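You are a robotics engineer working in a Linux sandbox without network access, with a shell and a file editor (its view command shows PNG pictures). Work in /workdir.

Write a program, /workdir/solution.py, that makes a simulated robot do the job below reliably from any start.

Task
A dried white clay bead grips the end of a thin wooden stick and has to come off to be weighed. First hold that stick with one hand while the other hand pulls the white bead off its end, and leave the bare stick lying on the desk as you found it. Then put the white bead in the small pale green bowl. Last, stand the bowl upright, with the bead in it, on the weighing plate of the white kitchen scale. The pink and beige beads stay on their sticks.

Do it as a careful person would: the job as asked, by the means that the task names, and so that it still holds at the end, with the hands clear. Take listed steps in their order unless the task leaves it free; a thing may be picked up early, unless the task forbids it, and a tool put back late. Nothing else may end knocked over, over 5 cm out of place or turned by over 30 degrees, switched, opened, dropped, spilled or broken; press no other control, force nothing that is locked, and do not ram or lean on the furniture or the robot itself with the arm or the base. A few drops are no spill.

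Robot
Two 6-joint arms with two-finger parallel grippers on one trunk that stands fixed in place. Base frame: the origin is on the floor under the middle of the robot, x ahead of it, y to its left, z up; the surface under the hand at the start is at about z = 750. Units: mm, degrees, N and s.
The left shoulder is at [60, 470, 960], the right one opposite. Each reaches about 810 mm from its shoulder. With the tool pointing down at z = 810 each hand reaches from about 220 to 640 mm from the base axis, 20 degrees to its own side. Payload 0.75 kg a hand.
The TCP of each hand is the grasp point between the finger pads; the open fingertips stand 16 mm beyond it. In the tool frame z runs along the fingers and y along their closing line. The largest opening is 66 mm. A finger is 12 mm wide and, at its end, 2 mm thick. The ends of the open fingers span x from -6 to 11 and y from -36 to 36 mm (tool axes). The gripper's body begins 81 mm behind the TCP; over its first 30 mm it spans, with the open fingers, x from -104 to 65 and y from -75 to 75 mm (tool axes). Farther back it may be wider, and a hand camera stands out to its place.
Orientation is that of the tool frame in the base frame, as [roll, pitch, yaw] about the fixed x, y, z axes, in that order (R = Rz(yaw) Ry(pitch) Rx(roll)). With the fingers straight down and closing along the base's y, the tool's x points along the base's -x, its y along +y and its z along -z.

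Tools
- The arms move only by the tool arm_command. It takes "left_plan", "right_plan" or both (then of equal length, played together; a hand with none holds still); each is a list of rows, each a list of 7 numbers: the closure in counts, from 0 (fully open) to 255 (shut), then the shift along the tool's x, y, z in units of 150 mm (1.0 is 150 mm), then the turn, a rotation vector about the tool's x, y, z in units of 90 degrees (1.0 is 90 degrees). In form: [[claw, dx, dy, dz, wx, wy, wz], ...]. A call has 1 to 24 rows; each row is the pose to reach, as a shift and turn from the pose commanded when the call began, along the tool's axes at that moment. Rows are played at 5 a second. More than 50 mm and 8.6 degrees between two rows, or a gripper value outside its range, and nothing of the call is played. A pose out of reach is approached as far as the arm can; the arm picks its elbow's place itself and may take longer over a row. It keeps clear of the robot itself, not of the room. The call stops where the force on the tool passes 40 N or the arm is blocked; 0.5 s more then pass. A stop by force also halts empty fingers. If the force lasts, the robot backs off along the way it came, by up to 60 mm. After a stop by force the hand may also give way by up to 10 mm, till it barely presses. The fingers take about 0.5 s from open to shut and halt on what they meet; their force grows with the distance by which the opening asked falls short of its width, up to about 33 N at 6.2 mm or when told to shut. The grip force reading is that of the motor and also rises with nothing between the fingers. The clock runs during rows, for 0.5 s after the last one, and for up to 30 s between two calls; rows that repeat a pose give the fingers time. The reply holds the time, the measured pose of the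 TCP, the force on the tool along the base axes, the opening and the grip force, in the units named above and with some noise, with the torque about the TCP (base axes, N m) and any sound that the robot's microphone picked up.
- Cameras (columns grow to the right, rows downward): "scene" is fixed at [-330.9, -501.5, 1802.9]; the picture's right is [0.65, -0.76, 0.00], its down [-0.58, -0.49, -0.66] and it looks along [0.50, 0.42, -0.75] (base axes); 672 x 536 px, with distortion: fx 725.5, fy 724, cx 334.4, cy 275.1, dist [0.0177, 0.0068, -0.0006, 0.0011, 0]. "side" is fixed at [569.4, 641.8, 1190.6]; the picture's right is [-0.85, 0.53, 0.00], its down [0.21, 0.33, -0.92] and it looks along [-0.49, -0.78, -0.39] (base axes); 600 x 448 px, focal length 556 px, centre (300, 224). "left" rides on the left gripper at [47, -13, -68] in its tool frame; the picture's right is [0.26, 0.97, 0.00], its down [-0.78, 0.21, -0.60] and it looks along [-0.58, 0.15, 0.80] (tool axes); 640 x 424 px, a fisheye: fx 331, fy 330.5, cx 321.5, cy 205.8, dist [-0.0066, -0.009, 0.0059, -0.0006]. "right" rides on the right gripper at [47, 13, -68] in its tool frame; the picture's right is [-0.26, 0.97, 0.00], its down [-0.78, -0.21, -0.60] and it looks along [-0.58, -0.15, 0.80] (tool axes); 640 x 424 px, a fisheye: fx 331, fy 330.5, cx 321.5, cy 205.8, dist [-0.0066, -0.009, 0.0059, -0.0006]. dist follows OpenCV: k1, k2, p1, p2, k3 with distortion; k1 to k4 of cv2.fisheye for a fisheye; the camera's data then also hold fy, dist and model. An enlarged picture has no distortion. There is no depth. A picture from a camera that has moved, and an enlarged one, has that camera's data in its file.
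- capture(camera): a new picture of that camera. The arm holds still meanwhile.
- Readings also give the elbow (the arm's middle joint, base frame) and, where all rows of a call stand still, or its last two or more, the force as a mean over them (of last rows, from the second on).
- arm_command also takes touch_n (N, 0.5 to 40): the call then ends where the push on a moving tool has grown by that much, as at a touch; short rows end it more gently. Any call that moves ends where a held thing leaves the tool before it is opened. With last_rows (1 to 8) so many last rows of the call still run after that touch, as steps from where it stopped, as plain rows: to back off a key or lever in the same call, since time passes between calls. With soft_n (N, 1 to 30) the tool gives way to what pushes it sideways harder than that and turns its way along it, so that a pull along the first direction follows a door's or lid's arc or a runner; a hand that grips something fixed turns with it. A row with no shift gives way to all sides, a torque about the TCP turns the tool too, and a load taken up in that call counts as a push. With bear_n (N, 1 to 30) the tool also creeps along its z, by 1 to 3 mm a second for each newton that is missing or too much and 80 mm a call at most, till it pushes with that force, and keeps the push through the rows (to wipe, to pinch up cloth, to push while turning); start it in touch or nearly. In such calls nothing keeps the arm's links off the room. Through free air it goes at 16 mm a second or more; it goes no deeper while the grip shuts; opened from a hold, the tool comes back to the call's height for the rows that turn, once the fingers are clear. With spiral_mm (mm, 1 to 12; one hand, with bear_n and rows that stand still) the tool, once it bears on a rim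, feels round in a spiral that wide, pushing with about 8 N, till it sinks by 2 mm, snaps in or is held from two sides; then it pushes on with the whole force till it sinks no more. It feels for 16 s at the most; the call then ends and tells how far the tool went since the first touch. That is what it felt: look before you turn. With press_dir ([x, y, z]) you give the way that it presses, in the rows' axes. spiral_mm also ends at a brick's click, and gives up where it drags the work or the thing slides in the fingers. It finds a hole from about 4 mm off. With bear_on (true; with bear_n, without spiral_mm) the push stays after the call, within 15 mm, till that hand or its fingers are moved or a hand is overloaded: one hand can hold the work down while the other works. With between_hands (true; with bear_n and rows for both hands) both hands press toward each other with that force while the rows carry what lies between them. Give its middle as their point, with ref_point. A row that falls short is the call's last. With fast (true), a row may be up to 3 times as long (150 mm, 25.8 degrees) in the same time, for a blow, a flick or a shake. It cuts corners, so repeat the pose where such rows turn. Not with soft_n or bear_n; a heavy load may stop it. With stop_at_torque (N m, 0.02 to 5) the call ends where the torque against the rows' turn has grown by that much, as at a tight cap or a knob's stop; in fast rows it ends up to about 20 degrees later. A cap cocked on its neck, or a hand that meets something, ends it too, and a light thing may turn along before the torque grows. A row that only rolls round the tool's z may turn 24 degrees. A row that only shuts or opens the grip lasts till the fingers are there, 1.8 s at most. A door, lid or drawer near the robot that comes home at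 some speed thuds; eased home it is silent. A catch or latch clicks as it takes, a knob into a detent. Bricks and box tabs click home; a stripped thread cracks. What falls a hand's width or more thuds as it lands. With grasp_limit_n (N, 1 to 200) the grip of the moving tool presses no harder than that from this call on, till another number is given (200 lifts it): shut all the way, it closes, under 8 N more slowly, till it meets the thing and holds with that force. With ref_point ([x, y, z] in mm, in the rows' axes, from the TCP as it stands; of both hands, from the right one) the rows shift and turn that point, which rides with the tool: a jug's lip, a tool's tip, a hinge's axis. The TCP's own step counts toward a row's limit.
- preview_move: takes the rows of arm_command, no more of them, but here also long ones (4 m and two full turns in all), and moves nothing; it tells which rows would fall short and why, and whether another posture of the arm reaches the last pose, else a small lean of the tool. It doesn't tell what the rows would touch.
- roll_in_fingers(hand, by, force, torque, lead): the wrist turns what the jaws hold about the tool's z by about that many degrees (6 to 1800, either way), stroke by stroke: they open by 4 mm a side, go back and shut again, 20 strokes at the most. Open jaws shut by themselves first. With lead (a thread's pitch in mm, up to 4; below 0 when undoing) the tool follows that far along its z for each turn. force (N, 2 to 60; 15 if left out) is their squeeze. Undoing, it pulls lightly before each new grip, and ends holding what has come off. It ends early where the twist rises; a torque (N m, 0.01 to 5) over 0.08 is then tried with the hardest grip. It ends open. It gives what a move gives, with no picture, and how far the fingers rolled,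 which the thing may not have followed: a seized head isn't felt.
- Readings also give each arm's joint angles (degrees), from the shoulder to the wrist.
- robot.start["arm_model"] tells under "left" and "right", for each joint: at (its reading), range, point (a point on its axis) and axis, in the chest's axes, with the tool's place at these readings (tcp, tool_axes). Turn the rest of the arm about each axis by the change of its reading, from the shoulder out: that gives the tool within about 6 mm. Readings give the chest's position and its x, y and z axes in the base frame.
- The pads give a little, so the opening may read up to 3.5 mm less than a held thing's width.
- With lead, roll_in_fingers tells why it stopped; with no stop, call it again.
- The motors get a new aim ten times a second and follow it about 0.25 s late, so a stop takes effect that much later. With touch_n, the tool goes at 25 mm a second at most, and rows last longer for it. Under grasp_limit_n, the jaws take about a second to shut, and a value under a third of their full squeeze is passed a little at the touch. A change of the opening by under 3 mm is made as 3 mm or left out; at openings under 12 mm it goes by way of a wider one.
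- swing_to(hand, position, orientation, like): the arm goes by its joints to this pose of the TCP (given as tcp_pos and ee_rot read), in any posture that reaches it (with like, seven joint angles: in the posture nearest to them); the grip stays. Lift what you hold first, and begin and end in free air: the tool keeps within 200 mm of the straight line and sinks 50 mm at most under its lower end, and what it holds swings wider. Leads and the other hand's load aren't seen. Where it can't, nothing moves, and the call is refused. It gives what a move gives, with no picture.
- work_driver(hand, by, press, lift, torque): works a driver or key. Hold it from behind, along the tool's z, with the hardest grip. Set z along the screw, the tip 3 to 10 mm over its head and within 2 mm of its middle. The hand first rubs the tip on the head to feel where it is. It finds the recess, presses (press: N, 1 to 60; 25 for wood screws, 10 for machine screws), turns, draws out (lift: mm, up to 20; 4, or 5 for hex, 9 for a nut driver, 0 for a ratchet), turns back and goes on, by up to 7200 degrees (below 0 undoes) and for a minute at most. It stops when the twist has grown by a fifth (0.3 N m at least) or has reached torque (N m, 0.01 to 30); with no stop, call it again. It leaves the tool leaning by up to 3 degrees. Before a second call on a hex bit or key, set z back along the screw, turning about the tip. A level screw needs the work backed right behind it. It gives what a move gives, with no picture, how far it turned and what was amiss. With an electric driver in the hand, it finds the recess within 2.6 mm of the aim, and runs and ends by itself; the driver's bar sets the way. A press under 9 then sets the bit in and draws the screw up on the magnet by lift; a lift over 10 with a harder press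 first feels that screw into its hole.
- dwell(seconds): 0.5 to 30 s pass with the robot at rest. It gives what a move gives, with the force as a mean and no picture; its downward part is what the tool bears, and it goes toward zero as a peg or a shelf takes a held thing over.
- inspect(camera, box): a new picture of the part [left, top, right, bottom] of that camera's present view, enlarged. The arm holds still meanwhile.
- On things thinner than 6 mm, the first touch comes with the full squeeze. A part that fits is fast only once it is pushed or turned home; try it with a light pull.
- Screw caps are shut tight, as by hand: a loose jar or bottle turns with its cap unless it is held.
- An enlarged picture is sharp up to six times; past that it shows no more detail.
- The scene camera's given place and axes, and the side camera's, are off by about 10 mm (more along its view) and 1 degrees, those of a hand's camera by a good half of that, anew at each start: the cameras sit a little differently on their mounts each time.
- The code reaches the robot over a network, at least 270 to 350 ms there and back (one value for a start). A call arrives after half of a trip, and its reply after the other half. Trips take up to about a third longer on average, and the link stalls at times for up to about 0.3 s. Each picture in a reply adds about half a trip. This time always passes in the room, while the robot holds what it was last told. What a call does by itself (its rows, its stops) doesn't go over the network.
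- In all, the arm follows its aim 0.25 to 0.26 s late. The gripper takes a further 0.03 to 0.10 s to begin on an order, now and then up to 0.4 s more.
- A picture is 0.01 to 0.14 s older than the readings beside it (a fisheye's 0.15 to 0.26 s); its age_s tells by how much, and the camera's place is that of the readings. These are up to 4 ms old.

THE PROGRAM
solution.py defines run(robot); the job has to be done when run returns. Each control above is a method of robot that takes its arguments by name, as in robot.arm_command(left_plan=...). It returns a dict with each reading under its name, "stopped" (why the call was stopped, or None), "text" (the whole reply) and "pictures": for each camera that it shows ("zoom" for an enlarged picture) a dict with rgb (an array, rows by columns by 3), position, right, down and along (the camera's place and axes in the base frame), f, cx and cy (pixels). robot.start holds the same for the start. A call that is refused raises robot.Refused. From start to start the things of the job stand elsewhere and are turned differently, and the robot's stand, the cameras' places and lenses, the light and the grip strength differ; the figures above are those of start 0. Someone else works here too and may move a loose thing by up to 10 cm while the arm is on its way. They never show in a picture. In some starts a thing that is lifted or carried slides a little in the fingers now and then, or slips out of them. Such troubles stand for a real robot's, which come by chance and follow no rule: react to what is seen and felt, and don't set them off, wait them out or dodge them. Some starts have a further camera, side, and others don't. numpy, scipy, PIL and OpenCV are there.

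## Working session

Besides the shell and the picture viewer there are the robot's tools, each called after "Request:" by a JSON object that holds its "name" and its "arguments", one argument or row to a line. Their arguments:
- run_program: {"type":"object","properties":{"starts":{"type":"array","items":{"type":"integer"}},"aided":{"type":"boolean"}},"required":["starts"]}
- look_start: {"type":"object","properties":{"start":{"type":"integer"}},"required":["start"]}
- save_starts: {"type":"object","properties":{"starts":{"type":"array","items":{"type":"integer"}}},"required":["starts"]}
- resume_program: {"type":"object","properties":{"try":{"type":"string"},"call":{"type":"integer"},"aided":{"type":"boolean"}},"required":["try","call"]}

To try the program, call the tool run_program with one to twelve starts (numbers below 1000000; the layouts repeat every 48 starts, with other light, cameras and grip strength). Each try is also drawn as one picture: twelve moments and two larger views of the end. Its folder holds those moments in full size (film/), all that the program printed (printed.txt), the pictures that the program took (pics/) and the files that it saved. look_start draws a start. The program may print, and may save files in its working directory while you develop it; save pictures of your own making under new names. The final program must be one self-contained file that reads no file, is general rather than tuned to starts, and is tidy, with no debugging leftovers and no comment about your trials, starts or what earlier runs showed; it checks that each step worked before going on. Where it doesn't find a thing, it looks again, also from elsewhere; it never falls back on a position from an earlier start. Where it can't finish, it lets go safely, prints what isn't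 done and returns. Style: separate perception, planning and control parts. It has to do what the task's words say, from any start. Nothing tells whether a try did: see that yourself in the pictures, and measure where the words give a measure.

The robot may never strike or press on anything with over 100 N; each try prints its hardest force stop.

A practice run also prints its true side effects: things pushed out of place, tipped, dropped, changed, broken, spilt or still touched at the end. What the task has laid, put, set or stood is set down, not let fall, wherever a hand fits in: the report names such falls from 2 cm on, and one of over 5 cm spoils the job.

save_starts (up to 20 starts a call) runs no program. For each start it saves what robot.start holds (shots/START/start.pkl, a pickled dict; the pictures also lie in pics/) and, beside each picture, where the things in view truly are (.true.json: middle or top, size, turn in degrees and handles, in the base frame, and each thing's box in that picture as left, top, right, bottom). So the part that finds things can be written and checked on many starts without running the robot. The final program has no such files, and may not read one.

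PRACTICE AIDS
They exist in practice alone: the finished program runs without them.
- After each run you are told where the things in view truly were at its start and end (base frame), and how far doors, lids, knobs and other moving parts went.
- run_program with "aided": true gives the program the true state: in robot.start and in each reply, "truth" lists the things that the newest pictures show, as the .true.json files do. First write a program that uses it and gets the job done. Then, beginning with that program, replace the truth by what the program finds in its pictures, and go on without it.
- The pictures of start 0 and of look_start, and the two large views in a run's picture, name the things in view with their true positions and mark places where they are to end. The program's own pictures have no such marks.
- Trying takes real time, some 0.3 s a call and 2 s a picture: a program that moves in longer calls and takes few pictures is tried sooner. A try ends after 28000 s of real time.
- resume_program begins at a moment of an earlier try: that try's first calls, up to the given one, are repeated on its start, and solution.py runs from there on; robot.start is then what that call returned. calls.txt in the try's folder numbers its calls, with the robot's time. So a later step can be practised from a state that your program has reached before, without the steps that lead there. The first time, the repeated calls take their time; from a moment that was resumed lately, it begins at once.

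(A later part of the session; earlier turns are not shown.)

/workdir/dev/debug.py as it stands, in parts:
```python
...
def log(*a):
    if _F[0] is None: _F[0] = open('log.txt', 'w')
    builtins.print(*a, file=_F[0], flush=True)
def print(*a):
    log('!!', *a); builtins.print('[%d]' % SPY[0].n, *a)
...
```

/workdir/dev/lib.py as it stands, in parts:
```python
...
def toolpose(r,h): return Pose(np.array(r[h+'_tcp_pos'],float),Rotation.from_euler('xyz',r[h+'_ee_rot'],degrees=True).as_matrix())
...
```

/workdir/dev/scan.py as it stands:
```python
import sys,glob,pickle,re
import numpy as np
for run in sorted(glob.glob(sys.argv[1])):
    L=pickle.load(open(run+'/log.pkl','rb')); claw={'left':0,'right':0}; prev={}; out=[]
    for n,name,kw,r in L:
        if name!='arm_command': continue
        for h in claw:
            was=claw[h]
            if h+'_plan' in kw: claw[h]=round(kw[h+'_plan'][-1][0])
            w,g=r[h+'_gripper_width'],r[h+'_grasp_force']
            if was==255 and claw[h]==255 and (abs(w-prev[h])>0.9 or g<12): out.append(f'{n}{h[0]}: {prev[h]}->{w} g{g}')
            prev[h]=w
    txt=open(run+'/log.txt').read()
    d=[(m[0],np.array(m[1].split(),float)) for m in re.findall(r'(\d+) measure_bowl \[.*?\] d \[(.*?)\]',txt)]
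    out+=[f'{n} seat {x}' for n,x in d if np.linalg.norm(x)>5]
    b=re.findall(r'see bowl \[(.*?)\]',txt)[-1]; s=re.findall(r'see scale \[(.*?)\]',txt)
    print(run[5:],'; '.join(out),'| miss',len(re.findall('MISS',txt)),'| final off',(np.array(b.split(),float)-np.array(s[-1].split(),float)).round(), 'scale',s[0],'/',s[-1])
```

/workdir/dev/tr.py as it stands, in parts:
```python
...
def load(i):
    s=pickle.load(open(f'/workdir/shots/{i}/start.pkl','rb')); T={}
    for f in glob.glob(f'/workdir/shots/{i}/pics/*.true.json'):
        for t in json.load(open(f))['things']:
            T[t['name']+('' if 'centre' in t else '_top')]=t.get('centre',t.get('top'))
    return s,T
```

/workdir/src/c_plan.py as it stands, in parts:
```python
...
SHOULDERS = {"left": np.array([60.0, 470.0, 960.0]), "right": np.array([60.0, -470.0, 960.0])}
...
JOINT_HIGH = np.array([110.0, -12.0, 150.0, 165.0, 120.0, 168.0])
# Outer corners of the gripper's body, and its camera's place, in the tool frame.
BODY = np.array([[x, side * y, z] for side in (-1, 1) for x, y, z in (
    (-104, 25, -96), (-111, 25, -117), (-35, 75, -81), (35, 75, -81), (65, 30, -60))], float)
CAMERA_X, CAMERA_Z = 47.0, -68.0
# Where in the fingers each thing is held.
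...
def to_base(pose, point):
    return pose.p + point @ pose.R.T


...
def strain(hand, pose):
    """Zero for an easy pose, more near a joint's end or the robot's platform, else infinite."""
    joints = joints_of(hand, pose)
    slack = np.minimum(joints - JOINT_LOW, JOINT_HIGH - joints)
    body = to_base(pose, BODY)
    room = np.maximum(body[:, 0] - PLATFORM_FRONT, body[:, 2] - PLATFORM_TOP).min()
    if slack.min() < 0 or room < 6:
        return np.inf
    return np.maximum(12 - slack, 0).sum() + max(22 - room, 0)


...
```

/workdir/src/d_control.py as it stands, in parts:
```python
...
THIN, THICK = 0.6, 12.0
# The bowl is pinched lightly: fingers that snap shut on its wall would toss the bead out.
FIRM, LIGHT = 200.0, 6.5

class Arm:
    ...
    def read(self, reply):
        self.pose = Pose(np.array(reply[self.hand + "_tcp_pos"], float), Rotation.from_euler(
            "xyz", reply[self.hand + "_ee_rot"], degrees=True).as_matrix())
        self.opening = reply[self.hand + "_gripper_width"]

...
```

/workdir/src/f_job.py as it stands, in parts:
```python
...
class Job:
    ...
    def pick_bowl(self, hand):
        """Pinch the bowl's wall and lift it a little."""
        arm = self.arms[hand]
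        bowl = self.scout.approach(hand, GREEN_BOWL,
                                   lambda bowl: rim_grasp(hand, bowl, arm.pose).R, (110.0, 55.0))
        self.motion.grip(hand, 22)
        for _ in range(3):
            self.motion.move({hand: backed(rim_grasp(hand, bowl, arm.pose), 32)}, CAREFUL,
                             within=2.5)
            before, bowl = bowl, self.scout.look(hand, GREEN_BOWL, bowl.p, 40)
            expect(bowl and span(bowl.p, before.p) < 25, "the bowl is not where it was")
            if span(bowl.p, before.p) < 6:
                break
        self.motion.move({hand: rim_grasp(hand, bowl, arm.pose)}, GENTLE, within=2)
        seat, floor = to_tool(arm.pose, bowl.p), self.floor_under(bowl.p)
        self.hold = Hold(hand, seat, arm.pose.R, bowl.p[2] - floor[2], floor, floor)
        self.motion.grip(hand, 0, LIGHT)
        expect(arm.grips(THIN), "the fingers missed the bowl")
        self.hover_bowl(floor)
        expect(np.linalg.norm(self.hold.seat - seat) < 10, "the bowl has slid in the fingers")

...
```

```bash
cd /workdir; python3 - <<'E'
def sub(f,a,b,n=1):
    s=open(f).read(); assert s.count(a)>=1,(f,a); open(f,'w').write(s.replace(a,b) if n==0 else s.replace(a,b,n))
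C='src/c_plan.py'; D='src/d_control.py'
sub(D,'''# The bowl is pinched lightly: fingers that snap shut on its wall would toss the bead out.
FIRM, LIGHT = 200.0, 6.5''','''# Limits of the grip force. Fingers that snap shut on the bowl's wall can toss the bead out.
FIRM, MODERATE = 200.0, 14.0''')
sub('src/f_job.py','0, LIGHT)','0, MODERATE)')
sub(C,'''    return np.maximum(12 - slack, 0).sum() + max(22 - room, 0)
''','''    overhang = PLATFORM_FRONT - body[:4, 0].min()
    return np.maximum(12 - slack, 0).sum() + max(22 - room, 0) + max(overhang - 30, 0)
''')
sub(C,'''# Outer corners of the gripper's body, and its camera's place, in the tool frame.
BODY = np.array([[x, side * y, z] for side in (-1, 1) for x, y, z in (
    (-104, 25, -96), (-111, 25, -117), (-35, 75, -81), (35, 75, -81), (65, 30, -60))], float)
''','''# Outer corners of the gripper's body, its long end first, and its camera's place (tool frame).
BODY = np.array([[x, side * y, z] for x, y, z in (
    (-104, 25, -96), (-111, 25, -117), (-35, 75, -81), (35, 75, -81), (65, 30, -60))
    for side in (-1, 1)], float)
''')
E
sed -i "s/g<12/g<9/; s/^    b=re.findall.*/    b=re.findall(r'see bowl \\\\[(.*?)\\\\]',txt)[-1]; s=re.findall(r'see scale \\\\[(.*?)\\\\]',txt) or ['0 0 0']/" dev/scan.py; tail -3 dev/scan.py | cut -c1-150
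cat > /tmp/t13.py <<'E'
exec(open('/workdir/dev/lib.py').read())
w=[]
for run in sorted(glob.glob('/workdir/runs/01[01267]*/log.pkl')):
    m=999
    for n,name,kw,r in pickle.load(open(run,'rb')):
        if name=='arm_command':
            for h in SHOULDERS:
                if h+'_plan' in kw: m=min(m,to_base(toolpose(r,h),BODY)[:4,0].min())
            if "robot's body" in r['text'] or 'out of reach' in r['text']: w.append((run[14:-8],n))
    print(run[14:-8],round(m),end='; ')
print(w)
E
python3 /tmp/t13.py; ./mk.sh debug
```

```text
    out+=[f'{n} seat {x}' for n,x in d if np.linalg.norm(x)>5]
    b=re.findall(r'see bowl \[(.*?)\]',txt)[-1]; s=re.findall(r'see scale \[(.*?)\]',txt) or ['0 0 0']
    print(run[5:],'; '.join(out),'| miss',len(re.findall('MISS',txt)),'| final off',(np.array(b.split(),float)-np.array(s[-1].split(),float)).round(),
010_start1 214; 010_start12 273; 010_start2 202; 010_start39 133; 010_start6 275; 010_start7 227; 010_start8 277; 010_start9 223; 011_start13 273; 011_start14 186; 011_start16 274; 011_start17 165; 011_start18 273; 011_start19 277; 011_start20 276; 011_start21 231; 011_start22 259; 011_start23 296; 011_start24 275; 011_start25 264; 012_start26 275; 012_start27 309; 012_start28 272; 012_start29 264; 012_start30 224; 012_start31 128; 016_start12 255; 016_start16 273; 016_start17 253; 016_start30 273; 016_start32 200; 016_start33 275; 017_start32 83; 017_start34 274; 017_start35 267; 017_start36 275; 017_start37 272; 017_start38 215; [('010_start39', 49), ('010_start39', 55), ('017_start32', 118), ('017_start32', 120), ('017_start32', 123), ('017_start32', 124), ('017_start32', 125), ('017_start32', 126), ('017_start32', 142), ('017_start32', 144), ('017_start32', 147), ('017_start32', 148), ('017_start32', 149), ('017_start32',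 150), ('017_start32', 166), ('017_start32', 168), ('017_start32', 171), ('017_start32', 172), ('017_start32', 173), ('017_start32', 174), ('017_start32', 190), ('017_start32', 192), ('017_start32', 195), ('017_start32', 196), ('017_start32', 197), ('017_start32', 198), ('017_start32', 214), ('017_start32', 216), ('017_start32', 219), ('017_start32', 220), ('017_start32', 221), ('017_start32', 222), ('017_start32', 238), ('017_start32', 240), ('017_start32', 243), ('017_start32', 244), ('017_start32', 245), ('017_start32', 246), ('017_start32', 262), ('017_start32', 264), ('017_start32', 267), ('017_start32', 268), ('017_start32', 269), ('017_start32', 270), ('017_start32', 286), ('017_start32', 288), ('017_start32', 291), ('017_start32', 292), ('017_start32', 293), ('017_start32', 294)]
1468 solution.py
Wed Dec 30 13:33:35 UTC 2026
```

Request:
{"name": "run_program", "arguments": {
  "starts": [12,16,32,39,40,41,42,43,44,45,46,47]
}}

```text
start 12: the program ran to its end; ended at 215 s after 132 calls; force stops 0; side effects: none; picture: runs/020_start12/film.png
truly, at the start (base frame, mm): white bead stick middle [333.0, 86.0, 756.0], turned -90.0 degrees; white clay bead middle [296.0, 71.0, 760.0], turned -90.0 degrees; bead bowl top [277.0, -229.0, 757.0], turned -41.0 degrees; bead bowl middle [277.0, -229.0, 767.0], turned -41.0 degrees; kitchen scale pan top [328.0, 300.0, 768.0], turned -90.0 degrees; blue clay ball middle [465.0, 335.0, 769.0]; kitchen scale middle [310.0, 300.0, 759.0], turned -90.0 degrees; pointed clay offcut middle [485.0, 71.0, 755.0]; black clay ball middle [538.0, 325.0, 765.0]; kitchen scale tare button middle [247.0, 261.0, 769.0], slid to -0.0 (shut 0.0, open 2.0); white work tile middle [495.0, 360.0, 753.0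], turned -88.0 degrees; smooth clay boot middle [613.0, 111.0, 783.0]; pink clay bead middle [670.0, 142.0, 837.0], turned -108.0 degrees; beige clay bead middle [686.0, 188.0, 837.0], turned -108.0 degrees; pink clay ball middle [530.0, 395.0, 768.0]; clay trimming middle [455.0, 6.0, 754.0], turned -90.0 degrees
truly, at the end (base frame, mm): white bead stick middle [336.0, 85.0, 752.0], turned 112.0 degrees; white clay bead middle [337.0, 290.0, 785.0], turned 104.0 degrees; bead bowl top [333.0, 296.0, 775.0], turned 17.0 degrees; bead bowl middle [333.0, 296.0, 785.0], turned 17.0 degrees; kitchen scale pan top [328.0, 300.0, 768.0], turned -90.0 degrees; kitchen scale middle [310.0, 300.0, 759.0], turned -90.0 degrees; kitchen scale tare button middle [247.0, 261.0, 769.0], slid to -0.0 (shut 0.0, open 2.0); blue clay ball middle [465.0, 335.0, 769.0]; large display base middle [500.0, -410.0, 802.0], turned -90.0 degrees; turntable plate middle [500.0, -410.0, 791.0], turned to -0.0 degrees (shut 0.0, open 360.0); white work tile middle [495.0, 360.0, 753.0], turned -88.0 degrees; tablet next key middle [557.0, -268.0, 852.0], slid to -0.0 (shut 0.0, open 1.0); tablet back key middle [545.0, -256.0, 827.0], slid to -0.0 (shut 0.0, open 1.0); modelling turntable middle [500.0, -410.0, 766.0], turned -90.0 degrees; clear clay roller middle [495.0, 463.0, 762.0], turned -89.0 degrees; pink clay ball middle [530.0, 395.0, 768.0]
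truly, parts that move: kitchen scale tare button slides from 0 (shut) to 2 (open) mm: -0 at the start, -0 to -0 on the way, -0 at the end; tablet back key slides from 0 (shut) to 1 (open) mm: -0 at the start, -0 to -0 on the way, -0 at the end; tablet power key slides from 0 (shut) to 1 (open) mm: -0 at the start, -0 to -0 on the way, -0 at the end; tablet next key slides from 0 (shut) to 1 (open) mm: -0 at the start, -0 to -0 on the way, -0 at the end; turntable plate turns from 0 (shut) to 360 (open) degrees: -0 at the start, -0 to -0 on the way, -0 at the end

start 16: the program ran to its end; ended at 196 s after 123 calls; force stops 0; side effects: none; picture: runs/020_start16/film.png
truly, at the start (base frame, mm): white bead stick middle [333.0, -14.0, 756.0], turned -90.0 degrees; white clay bead middle [296.0, -29.0, 760.0], turned -90.0 degrees; bead bowl top [284.0, -237.0, 757.0], turned 107.0 degrees; bead bowl middle [284.0, -237.0, 767.0], turned 107.0 degrees; kitchen scale pan top [328.0, 200.0, 768.0], turned -90.0 degrees; kitchen scale tare button middle [247.0, 161.0, 769.0], slid to -0.0 (shut 0.0, open 2.0); kitchen scale middle [310.0, 200.0, 759.0], turned -90.0 degrees; blue clay ball middle [465.0, 235.0, 769.0]; pointed clay offcut middle [485.0, -29.0, 755.0]; lamp head middle [652.0, -190.0, 1115.0], turned to 15.0 degrees (shut 0.0, open 30.0); green modelling tool middle [483.0, -128.0, 756.0], turned 37.0 degrees; black clay ball middle [538.0, 225.0, 765.0]; white work tile middle [495.0, 260.0, 753.0], turned -88.0 degrees; smooth clay boot middle [613.0, 11.0, 783.0]; steel detail rod middle [544.0, -170.0, 756.0], turned 36.0 degrees; tablet next key middle [557.0, -368.0, 852.0], slid to -0.0 (shut 0.0, open 1.0)
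truly, at the end (base frame, mm): white bead stick middle [332.0, -14.0, 752.0], turned -69.0 degrees; white clay bead middle [342.0, 192.0, 785.0], turned 108.0 degrees; bead bowl top [331.0, 201.0, 775.0], turned 132.0 degrees; bead bowl middle [331.0, 201.0, 785.0], turned 132.0 degrees; kitchen scale pan top [328.0, 200.0, 768.0], turned -90.0 degrees; kitchen scale middle [310.0, 200.0, 759.0], turned -90.0 degrees; kitchen scale tare button middle [247.0, 161.0, 769.0], slid to -0.0 (shut 0.0, open 2.0); blue clay ball middle [465.0, 235.0, 769.0]; clear clay roller middle [495.0, 363.0, 762.0], turned -89.0 degrees; clear rolling paddle middle [465.0, 445.0, 767.0], turned -94.0 degrees; tablet back key middle [545.0, -356.0, 827.0], slid to -0.0 (shut 0.0, open 1.0); tablet power key middle [527.0, -337.0, 787.0], slid to -0.0 (shut 0.0, open 1.0); white work tile middle [495.0, 260.0, 753.0], turned -88.0 degrees; pink clay ball middle [530.0, 295.0, 768.0]; large display base middle [500.0, -510.0, 802.0], turned -90.0 degrees; turntable plate middle [500.0, -510.0, 791.0], turned to -0.0 degrees (shut 0.0, open 360.0)
truly, parts that move: kitchen scale tare button slides from 0 (shut) to 2 (open) mm: -0 at the start, -0 to -0 on the way, -0 at the end; lamp head turns from 0 (shut) to 30 (open) degrees: 15 at the start, 15 to 15 on the way, 15 at the end; tablet next key slides from 0 (shut) to 1 (open) mm: -0 at the start, -0 to -0 on the way, -0 at the end; tablet power key slides from 0 (shut) to 1 (open) mm: -0 at the start, -0 to -0 on the way, -0 at the end; tablet back key slides from 0 (shut) to 1 (open) mm: -0 at the start, -0 to -0 on the way, -0 at the end; turntable plate turns from 0 (shut) to 360 (open) degrees: -0 at the start, -0 to -0 on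 the way, -0 at the end

start 32: the program ran to its end; ended at 854 s after 512 calls; force stops 0; side effects: none; picture: runs/020_start32/film.png
truly, at the start (base frame, mm): white bead stick middle [333.0, 36.0, 756.0], turned -90.0 degrees; white clay bead middle [296.0, 21.0, 760.0], turned -90.0 degrees; bead bowl top [241.0, -150.0, 757.0], turned 9.0 degrees; bead bowl middle [241.0, -150.0, 767.0], turned 9.0 degrees; kitchen scale pan top [328.0, 250.0, 768.0], turned -90.0 degrees; kitchen scale tare button middle [247.0, 211.0, 769.0], slid to -0.0 (shut 0.0, open 2.0); kitchen scale middle [310.0, 250.0, 759.0], turned -90.0 degrees; blue clay ball middle [465.0, 285.0, 769.0]; pointed clay offcut middle [485.0, 21.0, 755.0]; clay trimming middle [455.0, -44.0, 754.0], turned -90.0 degrees; green modelling tool middle [483.0, -78.0, 756.0], turned 37.0 degrees; lamp head middle [652.0, -140.0, 1115.0], turned to 15.0 degrees (shut 0.0, open 30.0); black clay ball middle [538.0, 275.0, 765.0]; white work tile middle [495.0, 310.0, 753.0], turned -88.0 degrees; steel detail rod middle [544.0, -120.0, 756.0], turned 36.0 degrees; pink clay ball middle [530.0, 345.0, 768.0]
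truly, at the end (base frame, mm): white bead stick middle [332.0, 37.0, 752.0], turned 111.0 degrees; white clay bead middle [320.0, 270.0, 785.0], turned -83.0 degrees; bead bowl top [323.0, 254.0, 775.0], turned -2.0 degrees; bead bowl middle [323.0, 254.0, 785.0], turned -2.0 degrees; kitchen scale pan top [328.0, 250.0, 768.0], turned -90.0 degrees; kitchen scale middle [310.0, 250.0, 759.0], turned -90.0 degrees; kitchen scale tare button middle [247.0, 211.0, 769.0], slid to -0.0 (shut 0.0, open 2.0); blue clay ball middle [465.0, 285.0, 769.0]; white work tile middle [495.0, 310.0, 753.0], turned -88.0 degrees; clear clay roller middle [495.0, 413.0, 762.0], turned -89.0 degrees; tablet back key middle [545.0, -306.0, 827.0], slid to -0.0 (shut 0.0, open 1.0); tablet next key middle [557.0, -318.0, 852.0], slid to -0.0 (shut 0.0, open 1.0); large display base middle [500.0, -460.0, 802.0], turned -90.0 degrees; tablet power key middle [527.0, -287.0, 787.0], slid to -0.0 (shut 0.0, open 1.0); turntable plate middle [500.0, -460.0, 791.0], turned to -0.0 degrees (shut 0.0, open 360.0); pink clay ball middle [530.0, 345.0, 768.0]
truly, parts that move: kitchen scale tare button slides from 0 (shut) to 2 (open) mm: -0 at the start, -0 to -0 on the way, -0 at the end; lamp head turns from 0 (shut) to 30 (open) degrees: 15 at the start, 15 to 15 on the way, 15 at the end; tablet power key slides from 0 (shut) to 1 (open) mm: -0 at the start, -0 to -0 on the way, -0 at the end; tablet back key slides from 0 (shut) to 1 (open) mm: -0 at the start, -0 to -0 on the way, -0 at the end; turntable plate turns from 0 (shut) to 360 (open) degrees: -0 at the start, -0 to -0 on the way, -0 at the end; tablet next key slides from 0 (shut) to 1 (open) mm: -0 at the start, -0 to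 -0 on the way, -0 at the end; tablet holder turns from 0 (shut) to -45 (open) degrees: 0.1 at the start, 0.1 to 0.1 on the way, 0.1 at the end
[102] While trying to stand the bowl on the scale: the scale was moved.
[150] While trying to stand the bowl on the scale: the scale was moved.
[198] While trying to stand the bowl on the scale: the scale was moved.
[247] While trying to stand the bowl on the scale: the scale was moved.
[294] While trying to stand the bowl on the scale: the scale was moved.
[340] While trying to stand the bowl on the scale: the scale was moved.
[388] While trying to stand the bowl on the scale: the scale was moved.
[436] While trying to stand the bowl on the scale: the scale was moved.

start 39: the program ran to its end; ended at 168 s after 99 calls; force stops 0; side effects: none; picture: runs/020_start39/film.png
truly, at the start (base frame, mm): white bead stick middle [333.0, 86.0, 756.0], turned -90.0 degrees; white clay bead middle [296.0, 71.0, 760.0], turned -90.0 degrees; bead bowl top [223.0, -22.0, 757.0], turned 64.0 degrees; bead bowl middle [223.0, -22.0, 767.0], turned 64.0 degrees; kitchen scale pan top [328.0, 300.0, 768.0], turned -90.0 degrees; large display base middle [500.0, -410.0, 802.0], turned -90.0 degrees; turntable plate middle [500.0, -410.0, 791.0], turned to -0.0 degrees (shut 0.0, open 360.0); kitchen scale middle [310.0, 300.0, 759.0], turned -90.0 degrees; pink paint pan middle [450.0, -535.0, 756.0], turned -90.0 degrees; kitchen scale tare button middle [247.0, 261.0, 769.0], slid to -0.0 (shut 0.0, open 2.0); blue clay ball middle [465.0, 335.0, 769.0]; modelling turntable middle [500.0, -410.0, 766.0], turned -90.0 degrees; blue paint pan middle [450.0, -600.0, 756.0], turned -90.0 degrees; tablet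 next key middle [557.0, -268.0, 852.0], slid to -0.0 (shut 0.0, open 1.0); white work tile middle [495.0, 360.0, 753.0], turned -88.0 degrees; black clay ball middle [538.0, 325.0, 765.0]
truly, at the end (base frame, mm): white bead stick middle [334.0, 84.0, 752.0], turned -69.0 degrees; white clay bead middle [326.0, 297.0, 786.0], turned 66.0 degrees; bead bowl top [334.0, 300.0, 775.0], turned 106.0 degrees; bead bowl middle [334.0, 300.0, 785.0], turned 106.0 degrees; kitchen scale pan top [328.0, 300.0, 768.0], turned -90.0 degrees; kitchen scale middle [310.0, 300.0, 759.0], turned -90.0 degrees; kitchen scale tare button middle [247.0, 261.0, 769.0], slid to -0.0 (shut 0.0, open 2.0); blue clay ball middle [465.0, 335.0, 769.0]; large display base middle [500.0, -410.0, 802.0], turned -90.0 degrees; turntable plate middle [500.0, -410.0, 791.0], turned to -0.0 degrees (shut 0.0, open 360.0); white work tile middle [495.0, 360.0, 753.0], turned -88.0 degrees; modelling turntable middle [500.0, -410.0, 766.0], turned -90.0 degrees; tablet next key middle [557.0, -268.0, 852.0], slid to -0.0 (shut 0.0, open 1.0); tablet back key middle [545.0, -256.0, 827.0], slid to -0.0 (shut 0.0, open 1.0); clear clay roller middle [495.0, 463.0, 762.0], turned -89.0 degrees; pink clay ball middle [530.0, 395.0, 768.0]
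truly, parts that move: turntable plate turns from 0 (shut) to 360 (open) degrees: -0 at the start, -0 to -0 on the way, -0 at the end; kitchen scale tare button slides from 0 (shut) to 2 (open) mm: -0 at the start, -0 to -0 on the way, -0 at the end; tablet next key slides from 0 (shut) to 1 (open) mm: -0 at the start, -0 to -0 on the way, -0 at the end; tablet back key slides from 0 (shut) to 1 (open) mm: -0 at the start, -0 to -0 on the way, -0 at the end; tablet power key slides from 0 (shut) to 1 (open) mm: -0 at the start, -0 to -0 on the way, -0 at the end

start 40: the program ran to its end; ended at 200 s after 128 calls; force stops 0; side effects: none; picture: runs/020_start40/film.png
truly, at the start (base frame, mm): white bead stick middle [333.0, 86.0, 756.0], turned -90.0 degrees; white clay bead middle [296.0, 71.0, 760.0], turned -90.0 degrees; bead bowl top [295.0, -239.0, 757.0], turned 145.0 degrees; bead bowl middle [295.0, -239.0, 767.0], turned 145.0 degrees; kitchen scale pan top [328.0, 300.0, 768.0], turned -90.0 degrees; kitchen scale tare button middle [247.0, 261.0, 769.0], slid to -0.0 (shut 0.0, open 2.0); kitchen scale middle [310.0, 300.0, 759.0], turned -90.0 degrees; pointed clay offcut middle [485.0, 71.0, 755.0]; clay trimming middle [455.0, 6.0, 754.0], turned -90.0 degrees; lamp head middle [652.0, -90.0, 1115.0], turned to 15.0 degrees (shut 0.0, open 30.0); blue clay ball middle [465.0, 335.0, 769.0]; tablet next key middle [557.0, -268.0, 852.0], slid to -0.0 (shut 0.0, open 1.0); tablet back key middle [545.0, -256.0, 827.0], slid to -0.0 (shut 0.0, open 1.0); green modelling tool middle [483.0, -28.0, 756.0], turned 37.0 degrees; creased clay boot middle [553.0, 22.0, 758.0]; tablet power key middle [527.0, -237.0, 787.0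], slid to -0.0 (shut 0.0, open 1.0)
truly, at the end (base frame, mm): white bead stick middle [334.0, 84.0, 752.0], turned -69.0 degrees; white clay bead middle [341.0, 298.0, 785.0], turned 92.0 degrees; bead bowl top [330.0, 291.0, 775.0], turned 103.0 degrees; bead bowl middle [330.0, 291.0, 785.0], turned 103.0 degrees; kitchen scale pan top [328.0, 300.0, 768.0], turned -90.0 degrees; kitchen scale middle [310.0, 300.0, 759.0], turned -90.0 degrees; kitchen scale tare button middle [247.0, 261.0, 769.0], slid to -0.0 (shut 0.0, open 2.0); blue clay ball middle [465.0, 335.0, 769.0]; large display base middle [500.0, -410.0, 802.0], turned -90.0 degrees; turntable plate middle [500.0, -410.0, 791.0], turned to -0.0 degrees (shut 0.0, open 360.0); white work tile middle [495.0, 360.0, 753.0], turned -88.0 degrees; modelling turntable middle [500.0, -410.0, 766.0], turned -90.0 degrees; tablet next key middle [557.0, -268.0, 852.0], slid to -0.0 (shut 0.0, open 1.0); tablet back key middle [545.0, -256.0, 827.0], slid to -0.0 (shut 0.0, open 1.0); clear clay roller middle [495.0, 463.0, 762.0], turned -89.0 degrees; black clay ball middle [538.0, 325.0, 765.0]
truly, parts that move: kitchen scale tare button slides from 0 (shut) to 2 (open) mm: -0 at the start, -0 to -0 on the way, -0 at the end; lamp head turns from 0 (shut) to 30 (open) degrees: 15 at the start, 15 to 15 on the way, 15 at the end; tablet next key slides from 0 (shut) to 1 (open) mm: -0 at the start, -0 to -0 on the way, -0 at the end; tablet back key slides from 0 (shut) to 1 (open) mm: -0 at the start, -0 to -0 on the way, -0 at the end; tablet power key slides from 0 (shut) to 1 (open) mm: -0 at the start, -0 to -0 on the way, -0 at the end; turntable plate turns from 0 (shut) to 360 (open) degrees: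 -0 at the start, -0 to -0 on the way, -0 at the end; tablet holder turns from 0 (shut) to -45 (open) degrees: 0.1 at the start, 0.1 to 0.1 on the way, 0.1 at the end

start 41: the program ran to its end; ended at 205 s after 127 calls; force stops 0; side effects: none; picture: runs/020_start41/film.png
truly, at the start (base frame, mm): white bead stick middle [333.0, -14.0, 756.0], turned -90.0 degrees; white clay bead middle [296.0, -29.0, 760.0], turned -90.0 degrees; bead bowl top [327.0, -189.0, 757.0], turned 161.0 degrees; bead bowl middle [327.0, -189.0, 767.0], turned 161.0 degrees; kitchen scale pan top [328.0, 200.0, 768.0], turned -90.0 degrees; kitchen scale tare button middle [247.0, 161.0, 769.0], slid to -0.0 (shut 0.0, open 2.0); tablet next key middle [557.0, -368.0, 852.0], slid to -0.0 (shut 0.0, open 1.0); lamp head middle [652.0, -190.0, 1115.0], turned to 15.0 degrees (shut 0.0, open 30.0); tablet back key middle [545.0, -356.0, 827.0], slid to -0.0 (shut 0.0, open 1.0); kitchen scale middle [310.0, 200.0, 759.0], turned -90.0 degrees; tablet power key middle [527.0, -337.0, 787.0], slid to -0.0 (shut 0.0, open 1.0); green modelling tool middle [483.0, -128.0, 756.0], turned 37.0 degrees; clay trimming middle [455.0, -94.0, 754.0], turned -90.0 degrees; steel detail rod middle [544.0, -170.0, 756.0], turned 36.0 degrees; white tablet middle [608.0, -294.0, 818.0], turned -136.0 degrees; tablet holder middle [611.0, -297.0, 817.0], turned to 0.1 degrees (shut 0.0, open -45.0)
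truly, at the end (base frame, mm): white bead stick middle [329.0, -17.0, 752.0], turned -68.0 degrees; white clay bead middle [348.0, 205.0, 785.0], turned -174.0 degrees; bead bowl top [341.0, 194.0, 775.0], turned -163.0 degrees; bead bowl middle [341.0, 194.0, 785.0], turned -163.0 degrees; kitchen scale pan top [328.0, 200.0, 768.0], turned -90.0 degrees; kitchen scale middle [310.0, 200.0, 759.0], turned -90.0 degrees; kitchen scale tare button middle [247.0, 161.0, 769.0], slid to -0.0 (shut 0.0, open 2.0); blue clay ball middle [465.0, 235.0, 769.0]; clear clay roller middle [495.0, 363.0, 762.0], turned -89.0 degrees; clear rolling paddle middle [465.0, 445.0, 767.0], turned -94.0 degrees; tablet back key middle [545.0, -356.0, 827.0], slid to -0.0 (shut 0.0, open 1.0); tablet next key middle [557.0, -368.0, 852.0], slid to -0.0 (shut 0.0, open 1.0); tablet power key middle [527.0, -337.0, 787.0], slid to -0.0 (shut 0.0, open 1.0); white work tile middle [495.0, 260.0, 753.0], turned -88.0 degrees; pink clay ball middle [530.0, 295.0, 768.0]; large display base middle [500.0, -510.0, 802.0], turned -90.0 degrees
truly, parts that move: kitchen scale tare button slides from 0 (shut) to 2 (open) mm: -0 at the start, -0 to -0 on the way, -0 at the end; tablet next key slides from 0 (shut) to 1 (open) mm: -0 at the start, -0 to -0 on the way, -0 at the end; lamp head turns from 0 (shut) to 30 (open) degrees: 15 at the start, 15 to 15 on the way, 15 at the end; tablet back key slides from 0 (shut) to 1 (open) mm: -0 at the start, -0 to -0 on the way, -0 at the end; tablet power key slides from 0 (shut) to 1 (open) mm: -0 at the start, -0 to -0 on the way, -0 at the end; tablet holder turns from 0 (shut) to -45 (open) degrees: 0.1 at the start, 0.1 to 0.1 on the way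, 0.1 at the end; turntable plate turns from 0 (shut) to 360 (open) degrees: -0 at the start, -0 to -0 on the way, -0 at the end

start 42: the program ran to its end; ended at 198 s after 120 calls; force stops 0; side effects: none; picture: runs/020_start42/film.png
truly, at the start (base frame, mm): white bead stick middle [333.0, -14.0, 756.0], turned -90.0 degrees; white clay bead middle [296.0, -29.0, 760.0], turned -90.0 degrees; bead bowl top [286.0, -152.0, 757.0], turned 110.0 degrees; bead bowl middle [286.0, -152.0, 767.0], turned 110.0 degrees; kitchen scale pan top [328.0, 200.0, 768.0], turned -90.0 degrees; kitchen scale tare button middle [247.0, 161.0, 769.0], slid to -0.0 (shut 0.0, open 2.0); kitchen scale middle [310.0, 200.0, 759.0], turned -90.0 degrees; blue clay ball middle [465.0, 235.0, 769.0]; tablet next key middle [557.0, -368.0, 852.0], slid to -0.0 (shut 0.0, open 1.0); tablet back key middle [545.0, -356.0, 827.0], slid to -0.0 (shut 0.0, open 1.0); lamp head middle [652.0, -190.0, 1115.0], turned to 15.0 degrees (shut 0.0, open 30.0); tablet power key middle [527.0, -337.0, 787.0], slid to -0.0 (shut 0.0, open 1.0); pointed clay offcut middle [485.0, -29.0, 755.0]; green modelling tool middle [483.0, -128.0, 756.0], turned 37.0 degrees; white work tile middle [495.0, 260.0, 753.0], turned -88.0 degrees; clay trimming middle [455.0, -94.0, 754.0], turned -90.0 degrees
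truly, at the end (base frame, mm): white bead stick middle [331.0, -15.0, 752.0], turned -68.0 degrees; white clay bead middle [320.0, 207.0, 786.0], turned 8.0 degrees; bead bowl top [332.0, 200.0, 775.0], turned 99.0 degrees; bead bowl middle [332.0, 200.0, 785.0], turned 99.0 degrees; kitchen scale pan top [328.0, 200.0, 768.0], turned -90.0 degrees; kitchen scale middle [310.0, 200.0, 759.0], turned -90.0 degrees; kitchen scale tare button middle [247.0, 161.0, 769.0], slid to -0.0 (shut 0.0, open 2.0); blue clay ball middle [465.0, 235.0, 769.0]; clear clay roller middle [495.0, 363.0, 762.0], turned -89.0 degrees; clear rolling paddle middle [465.0, 445.0, 767.0], turned -94.0 degrees; tablet back key middle [545.0, -356.0, 827.0], slid to -0.0 (shut 0.0, open 1.0); tablet next key middle [557.0, -368.0, 852.0], slid to -0.0 (shut 0.0, open 1.0); tablet power key middle [527.0, -337.0, 787.0], slid to -0.0 (shut 0.0, open 1.0); white work tile middle [495.0, 260.0, 753.0], turned -88.0 degrees; pink clay ball middle [530.0, 295.0, 768.0]; large display base middle [500.0, -510.0, 802.0], turned -90.0 degrees
truly, parts that move: kitchen scale tare button slides from 0 (shut) to 2 (open) mm: -0 at the start, -0 to -0 on the way, -0 at the end; tablet next key slides from 0 (shut) to 1 (open) mm: -0 at the start, -0 to -0 on the way, -0 at the end; tablet back key slides from 0 (shut) to 1 (open) mm: -0 at the start, -0 to -0 on the way, -0 at the end; lamp head turns from 0 (shut) to 30 (open) degrees: 15 at the start, 15 to 15 on the way, 15 at the end; tablet power key slides from 0 (shut) to 1 (open) mm: -0 at the start, -0 to -0 on the way, -0 at the end; turntable plate turns from 0 (shut) to 360 (open) degrees: -0 at the start, -0 to -0 on the way, -0 at the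 end; tablet holder turns from 0 (shut) to -45 (open) degrees: 0.1 at the start, 0.1 to 0.1 on the way, 0.1 at the end

start 43: the program ran to its end; ended at 210 s after 128 calls; force stops 0; side effects: none; picture: runs/020_start43/film.png
truly, at the start (base frame, mm): white bead stick middle [333.0, 36.0, 756.0], turned -90.0 degrees; white clay bead middle [296.0, 21.0, 760.0], turned -90.0 degrees; bead bowl top [363.0, -216.0, 757.0], turned -78.0 degrees; bead bowl middle [363.0, -216.0, 767.0], turned -78.0 degrees; kitchen scale pan top [328.0, 250.0, 768.0], turned -90.0 degrees; kitchen scale tare button middle [247.0, 211.0, 769.0], slid to -0.0 (shut 0.0, open 2.0); kitchen scale middle [310.0, 250.0, 759.0], turned -90.0 degrees; tablet next key middle [557.0, -318.0, 852.0], slid to -0.0 (shut 0.0, open 1.0); tablet back key middle [545.0, -306.0, 827.0], slid to -0.0 (shut 0.0, open 1.0); tablet power key middle [527.0, -287.0, 787.0], slid to -0.0 (shut 0.0, open 1.0); green modelling tool middle [483.0, -78.0, 756.0], turned 37.0 degrees; blue clay ball middle [465.0, 285.0, 769.0]; steel detail rod middle [544.0, -120.0, 756.0], turned 36.0 degrees; white tablet middle [608.0, -244.0, 818.0], turned -136.0 degrees; tablet holder middle [611.0, -247.0, 817.0], turned to 0.1 degrees (shut 0.0, open -45.0); clay trimming middle [455.0, -44.0, 754.0], turned -90.0 degrees
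truly, at the end (base frame, mm): white bead stick middle [333.0, 32.0, 752.0], turned -70.0 degrees; white clay bead middle [323.0, 256.0, 785.0], turned -1.0 degrees; bead bowl top [325.0, 240.0, 775.0], turned -74.0 degrees; bead bowl middle [325.0, 240.0, 785.0], turned -74.0 degrees; kitchen scale pan top [328.0, 250.0, 768.0], turned -90.0 degrees; kitchen scale middle [310.0, 250.0, 759.0], turned -90.0 degrees; kitchen scale tare button middle [247.0, 211.0, 769.0], slid to -0.0 (shut 0.0, open 2.0); blue clay ball middle [465.0, 285.0, 769.0]; white work tile middle [495.0, 310.0, 753.0], turned -88.0 degrees; tablet next key middle [557.0, -318.0, 852.0], slid to -0.0 (shut 0.0, open 1.0); tablet back key middle [545.0, -306.0, 827.0], slid to -0.0 (shut 0.0, open 1.0); large display base middle [500.0, -460.0, 802.0], turned -90.0 degrees; clear clay roller middle [495.0, 413.0, 762.0], turned -89.0 degrees; turntable plate middle [500.0, -460.0, 791.0], turned to -0.0 degrees (shut 0.0, open 360.0); tablet power key middle [527.0, -287.0, 787.0], slid to -0.0 (shut 0.0, open 1.0); pink clay ball middle [530.0, 345.0, 768.0]
truly, parts that move: kitchen scale tare button slides from 0 (shut) to 2 (open) mm: -0 at the start, -0 to -0 on the way, -0 at the end; tablet next key slides from 0 (shut) to 1 (open) mm: -0 at the start, -0 to -0 on the way, -0 at the end; tablet back key slides from 0 (shut) to 1 (open) mm: -0 at the start, -0 to -0 on the way, -0 at the end; tablet power key slides from 0 (shut) to 1 (open) mm: -0 at the start, -0 to -0 on the way, -0 at the end; tablet holder turns from 0 (shut) to -45 (open) degrees: 0.1 at the start, 0.1 to 0.1 on the way, 0.1 at the end; turntable plate turns from 0 (shut) to 360 (open) degrees: -0 at the start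, -0 to -0 on the way, -0 at the end

start 44: the program ran to its end; ended at 209 s after 124 calls; force stops 0; side effects: none; picture: runs/020_start44/film.png
truly, at the start (base frame, mm): white bead stick middle [333.0, 36.0, 756.0], turned -90.0 degrees; white clay bead middle [296.0, 21.0, 760.0], turned -90.0 degrees; bead bowl top [272.0, -239.0, 757.0], turned 128.0 degrees; bead bowl middle [272.0, -239.0, 767.0], turned 128.0 degrees; kitchen scale pan top [328.0, 250.0, 768.0], turned -90.0 degrees; tablet next key middle [557.0, -318.0, 852.0], slid to -0.0 (shut 0.0, open 1.0); tablet back key middle [545.0, -306.0, 827.0], slid to -0.0 (shut 0.0, open 1.0); tablet power key middle [527.0, -287.0, 787.0], slid to -0.0 (shut 0.0, open 1.0); green modelling tool middle [483.0, -78.0, 756.0], turned 37.0 degrees; steel detail rod middle [544.0, -120.0, 756.0], turned 36.0 degrees; clay trimming middle [455.0, -44.0, 754.0], turned -90.0 degrees; white tablet middle [608.0, -244.0, 818.0], turned -136.0 degrees; tablet holder middle [611.0, -247.0, 817.0], turned to 0.1 degrees (shut 0.0, open -45.0); lamp head middle [652.0, -140.0, 1115.0], turned to 15.0 degrees (shut 0.0, open 30.0); pink tablet case middle [578.0, -212.0, 756.0], turned -136.0 degrees; big clay offcut middle [552.0, -77.0, 755.0]
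truly, at the end (base frame, mm): white bead stick middle [330.0, 37.0, 752.0], turned -69.0 degrees; white clay bead middle [309.0, 259.0, 785.0], turned -35.0 degrees; bead bowl top [322.0, 252.0, 775.0], turned 100.0 degrees; bead bowl middle [322.0, 252.0, 785.0], turned 100.0 degrees; kitchen scale pan top [328.0, 250.0, 768.0], turned -90.0 degrees; kitchen scale middle [310.0, 250.0, 759.0], turned -90.0 degrees; kitchen scale tare button middle [247.0, 211.0, 769.0], slid to -0.0 (shut 0.0, open 2.0); blue clay ball middle [465.0, 285.0, 769.0]; white work tile middle [495.0, 310.0, 753.0], turned -88.0 degrees; large display base middle [500.0, -460.0, 802.0], turned -90.0 degrees; tablet next key middle [557.0, -318.0, 852.0], slid to -0.0 (shut 0.0, open 1.0); tablet back key middle [545.0, -306.0, 827.0], slid to -0.0 (shut 0.0, open 1.0); clear clay roller middle [495.0, 413.0, 762.0], turned -89.0 degrees; turntable plate middle [500.0, -460.0, 791.0], turned to -0.0 degrees (shut 0.0, open 360.0); tablet power key middle [527.0, -287.0, 787.0], slid to -0.0 (shut 0.0, open 1.0); pink clay ball middle [530.0, 345.0, 768.0]
truly, parts that move: tablet next key slides from 0 (shut) to 1 (open) mm: -0 at the start, -0 to -0 on the way, -0 at the end; tablet back key slides from 0 (shut) to 1 (open) mm: -0 at the start, -0 to -0 on the way, -0 at the end; tablet power key slides from 0 (shut) to 1 (open) mm: -0 at the start, -0 to -0 on the way, -0 at the end; tablet holder turns from 0 (shut) to -45 (open) degrees: 0.1 at the start, 0.1 to 0.1 on the way, 0.1 at the end; lamp head turns from 0 (shut) to 30 (open) degrees: 15 at the start, 15 to 15 on the way, 15 at the end; kitchen scale tare button slides from 0 (shut) to 2 (open) mm: -0 at the start, -0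 to -0 on the way, -0 at the end; turntable plate turns from 0 (shut) to 360 (open) degrees: -0 at the start, -0 to -0 on the way, -0 at the end

start 45: the program ran to its end; ended at 211 s after 127 calls; force stops 0; side effects: none; picture: runs/020_start45/film.png
truly, at the start (base frame, mm): white bead stick middle [333.0, -14.0, 756.0], turned -90.0 degrees; white clay bead middle [296.0, -29.0, 760.0], turned -90.0 degrees; bead bowl top [327.0, -240.0, 757.0], turned -154.0 degrees; bead bowl middle [327.0, -240.0, 767.0], turned -154.0 degrees; kitchen scale pan top [328.0, 200.0, 768.0], turned -90.0 degrees; tablet next key middle [557.0, -368.0, 852.0], slid to -0.0 (shut 0.0, open 1.0); tablet back key middle [545.0, -356.0, 827.0], slid to -0.0 (shut 0.0, open 1.0); tablet power key middle [527.0, -337.0, 787.0], slid to -0.0 (shut 0.0, open 1.0); kitchen scale tare button middle [247.0, 161.0, 769.0], slid to -0.0 (shut 0.0, open 2.0); green modelling tool middle [483.0, -128.0, 756.0], turned 37.0 degrees; steel detail rod middle [544.0, -170.0, 756.0], turned 36.0 degrees; lamp head middle [652.0, -190.0, 1115.0], turned to 15.0 degrees (shut 0.0, open 30.0); kitchen scale middle [310.0, 200.0, 759.0], turned -90.0 degrees; white tablet middle [608.0, -294.0, 818.0], turned -136.0 degrees; tablet holder middle [611.0, -297.0, 817.0], turned to 0.1 degrees (shut 0.0, open -45.0); pink tablet case middle [578.0, -262.0, 756.0], turned -136.0 degrees
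truly, at the end (base frame, mm): white bead stick middle [333.0, -16.0, 752.0], turned -68.0 degrees; white clay bead middle [353.0, 189.0, 785.0], turned -171.0 degrees; bead bowl top [338.0, 191.0, 775.0], turned -163.0 degrees; bead bowl middle [338.0, 191.0, 785.0], turned -163.0 degrees; kitchen scale pan top [328.0, 200.0, 768.0], turned -90.0 degrees; kitchen scale middle [310.0, 200.0, 759.0], turned -90.0 degrees; blue clay ball middle [465.0, 235.0, 769.0]; kitchen scale tare button middle [247.0, 161.0, 769.0], slid to -0.0 (shut 0.0, open 2.0); clear clay roller middle [495.0, 363.0, 762.0], turned -89.0 degrees; clear rolling paddle middle [465.0, 445.0, 767.0], turned -94.0 degrees; tablet back key middle [545.0, -356.0, 827.0], slid to -0.0 (shut 0.0, open 1.0); tablet next key middle [557.0, -368.0, 852.0], slid to -0.0 (shut 0.0, open 1.0); tablet power key middle [527.0, -337.0, 787.0], slid to -0.0 (shut 0.0, open 1.0); white work tile middle [495.0, 260.0, 753.0], turned -88.0 degrees; pink clay ball middle [530.0, 295.0, 768.0]; large display base middle [500.0, -510.0, 802.0], turned -90.0 degrees
truly, parts that move: tablet next key slides from 0 (shut) to 1 (open) mm: -0 at the start, -0 to -0 on the way, -0 at the end; tablet back key slides from 0 (shut) to 1 (open) mm: -0 at the start, -0 to -0 on the way, -0 at the end; tablet power key slides from 0 (shut) to 1 (open) mm: -0 at the start, -0 to -0 on the way, -0 at the end; kitchen scale tare button slides from 0 (shut) to 2 (open) mm: -0 at the start, -0 to -0 on the way, -0 at the end; lamp head turns from 0 (shut) to 30 (open) degrees: 15 at the start, 15 to 15 on the way, 15 at the end; tablet holder turns from 0 (shut) to -45 (open) degrees: 0.1 at the start, 0.1 to 0.1 on the way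, 0.1 at the end; turntable plate turns from 0 (shut) to 360 (open) degrees: -0 at the start, -0 to -0 on the way, -0 at the end

start 46: the program ran to its end; ended at 207 s after 127 calls; force stops 0; side effects: none; picture: runs/020_start46/film.png
truly, at the start (base frame, mm): white bead stick middle [333.0, -14.0, 756.0], turned -90.0 degrees; white clay bead middle [296.0, -29.0, 760.0], turned -90.0 degrees; bead bowl top [350.0, -344.0, 757.0], turned 55.0 degrees; bead bowl middle [350.0, -344.0, 767.0], turned 55.0 degrees; kitchen scale pan top [328.0, 200.0, 768.0], turned -90.0 degrees; tablet next key middle [557.0, -368.0, 852.0], slid to -0.0 (shut 0.0, open 1.0); tablet back key middle [545.0, -356.0, 827.0], slid to -0.0 (shut 0.0, open 1.0); tablet power key middle [527.0, -337.0, 787.0], slid to -0.0 (shut 0.0, open 1.0); large display base middle [500.0, -510.0, 802.0], turned -90.0 degrees; turntable plate middle [500.0, -510.0, 791.0], turned to -0.0 degrees (shut 0.0, open 360.0); white tablet middle [608.0, -294.0, 818.0], turned -136.0 degrees; tablet holder middle [611.0, -297.0, 817.0], turned to 0.1 degrees (shut 0.0, open -45.0); modelling turntable middle [500.0, -510.0, 766.0], turned -90.0 degrees; tablet case stand middle [624.0, -311.0, 794.0], turned to 0.0 degrees (shut 0.0, open -40.0); kitchen scale tare button middle [247.0, 161.0, 769.0], slid to -0.0 (shut 0.0, open 2.0); pointed clay offcut middle [485.0, -29.0, 755.0]
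truly, at the end (base frame, mm): white bead stick middle [333.0, -15.0, 752.0], turned 112.0 degrees; white clay bead middle [349.0, 208.0, 785.0], turned -149.0 degrees; bead bowl top [334.0, 202.0, 775.0], turned 81.0 degrees; bead bowl middle [334.0, 202.0, 785.0], turned 81.0 degrees; kitchen scale pan top [328.0, 200.0, 768.0], turned -90.0 degrees; kitchen scale middle [310.0, 200.0, 759.0], turned -90.0 degrees; kitchen scale tare button middle [247.0, 161.0, 769.0], slid to -0.0 (shut 0.0, open 2.0); blue clay ball middle [465.0, 235.0, 769.0]; clear clay roller middle [495.0, 363.0, 762.0], turned -89.0 degrees; tablet back key middle [545.0, -356.0, 827.0], slid to -0.0 (shut 0.0, open 1.0); clear rolling paddle middle [465.0, 445.0, 767.0], turned -94.0 degrees; tablet next key middle [557.0, -368.0, 852.0], slid to -0.0 (shut 0.0, open 1.0); tablet power key middle [527.0, -337.0, 787.0], slid to -0.0 (shut 0.0, open 1.0); white work tile middle [495.0, 260.0, 753.0], turned -88.0 degrees; pink clay ball middle [530.0, 295.0, 768.0]; large display base middle [500.0, -510.0, 802.0], turned -90.0 degrees
truly, parts that move: tablet next key slides from 0 (shut) to 1 (open) mm: -0 at the start, -0 to -0 on the way, -0 at the end; tablet back key slides from 0 (shut) to 1 (open) mm: -0 at the start, -0 to -0 on the way, -0 at the end; tablet power key slides from 0 (shut) to 1 (open) mm: -0 at the start, -0 to -0 on the way, -0 at the end; turntable plate turns from 0 (shut) to 360 (open) degrees: -0 at the start, -0 to -0 on the way, -0 at the end; tablet holder turns from 0 (shut) to -45 (open) degrees: 0.1 at the start, 0.1 to 0.1 on the way, 0.1 at the end; tablet case stand turns from 0 (shut) to -40 (open) degrees: 0 at the start, 0 to 0 on the way,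 0 at the end; kitchen scale tare button slides from 0 (shut) to 2 (open) mm: -0 at the start, -0 to -0 on the way, -0 at the end

start 47: the program ran to its end; ended at 216 s after 125 calls; force stops 0; side effects: none; picture: runs/020_start47/film.png
truly, at the start (base frame, mm): white bead stick middle [333.0, -14.0, 756.0], turned -90.0 degrees; white clay bead middle [296.0, -29.0, 760.0], turned -90.0 degrees; bead bowl top [243.0, -285.0, 757.0], turned 24.0 degrees; bead bowl middle [243.0, -285.0, 767.0], turned 24.0 degrees; kitchen scale pan top [328.0, 200.0, 768.0], turned -90.0 degrees; tablet next key middle [557.0, -368.0, 852.0], slid to -0.0 (shut 0.0, open 1.0); tablet back key middle [545.0, -356.0, 827.0], slid to -0.0 (shut 0.0, open 1.0); kitchen scale tare button middle [247.0, 161.0, 769.0], slid to -0.0 (shut 0.0, open 2.0); tablet power key middle [527.0, -337.0, 787.0], slid to -0.0 (shut 0.0, open 1.0); kitchen scale middle [310.0, 200.0, 759.0], turned -90.0 degrees; lamp head middle [652.0, -190.0, 1115.0], turned to 15.0 degrees (shut 0.0, open 30.0); large display base middle [500.0, -510.0, 802.0], turned -90.0 degrees; white tablet middle [608.0, -294.0, 818.0], turned -136.0 degrees; tablet holder middle [611.0, -297.0, 817.0], turned to 0.1 degrees (shut 0.0, open -45.0); turntable plate middle [500.0, -510.0, 791.0], turned to -0.0 degrees (shut 0.0, open 360.0); pointed clay offcut middle [485.0, -29.0, 755.0]
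truly, at the end (base frame, mm): white bead stick middle [333.0, -14.0, 752.0], turned -69.0 degrees; white clay bead middle [311.0, 206.0, 785.0], turned -82.0 degrees; bead bowl top [323.0, 195.0, 775.0], turned 86.0 degrees; bead bowl middle [323.0, 195.0, 785.0], turned 86.0 degrees; kitchen scale pan top [328.0, 200.0, 768.0], turned -90.0 degrees; kitchen scale middle [310.0, 200.0, 759.0], turned -90.0 degrees; blue clay ball middle [465.0, 235.0, 769.0]; kitchen scale tare button middle [247.0, 161.0, 769.0], slid to -0.0 (shut 0.0, open 2.0); clear clay roller middle [495.0, 363.0, 762.0], turned -89.0 degrees; clear rolling paddle middle [465.0, 445.0, 767.0], turned -94.0 degrees; tablet back key middle [545.0, -356.0, 827.0], slid to -0.0 (shut 0.0, open 1.0); tablet next key middle [557.0, -368.0, 852.0], slid to -0.0 (shut 0.0, open 1.0); white work tile middle [495.0, 260.0, 753.0], turned -88.0 degrees; tablet power key middle [527.0, -337.0, 787.0], slid to -0.0 (shut 0.0, open 1.0); pink clay ball middle [530.0, 295.0, 768.0]; large display base middle [500.0, -510.0, 802.0], turned -90.0 degrees
truly, parts that move: tablet next key slides from 0 (shut) to 1 (open) mm: -0 at the start, -0 to -0 on the way, -0 at the end; tablet back key slides from 0 (shut) to 1 (open) mm: -0 at the start, -0 to -0 on the way, -0 at the end; kitchen scale tare button slides from 0 (shut) to 2 (open) mm: -0 at the start, -0 to -0 on the way, -0 at the end; tablet power key slides from 0 (shut) to 1 (open) mm: -0 at the start, -0 to -0 on the way, -0 at the end; lamp head turns from 0 (shut) to 30 (open) degrees: 15 at the start, 15 to 15 on the way, 15 at the end; tablet holder turns from 0 (shut) to -45 (open) degrees: 0.1 at the start, 0.1 to 0.1 on the way, 0.1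 at the end; turntable plate turns from 0 (shut) to 360 (open) degrees: -0 at the start, -0 to -0 on the way, -0 at the end
```

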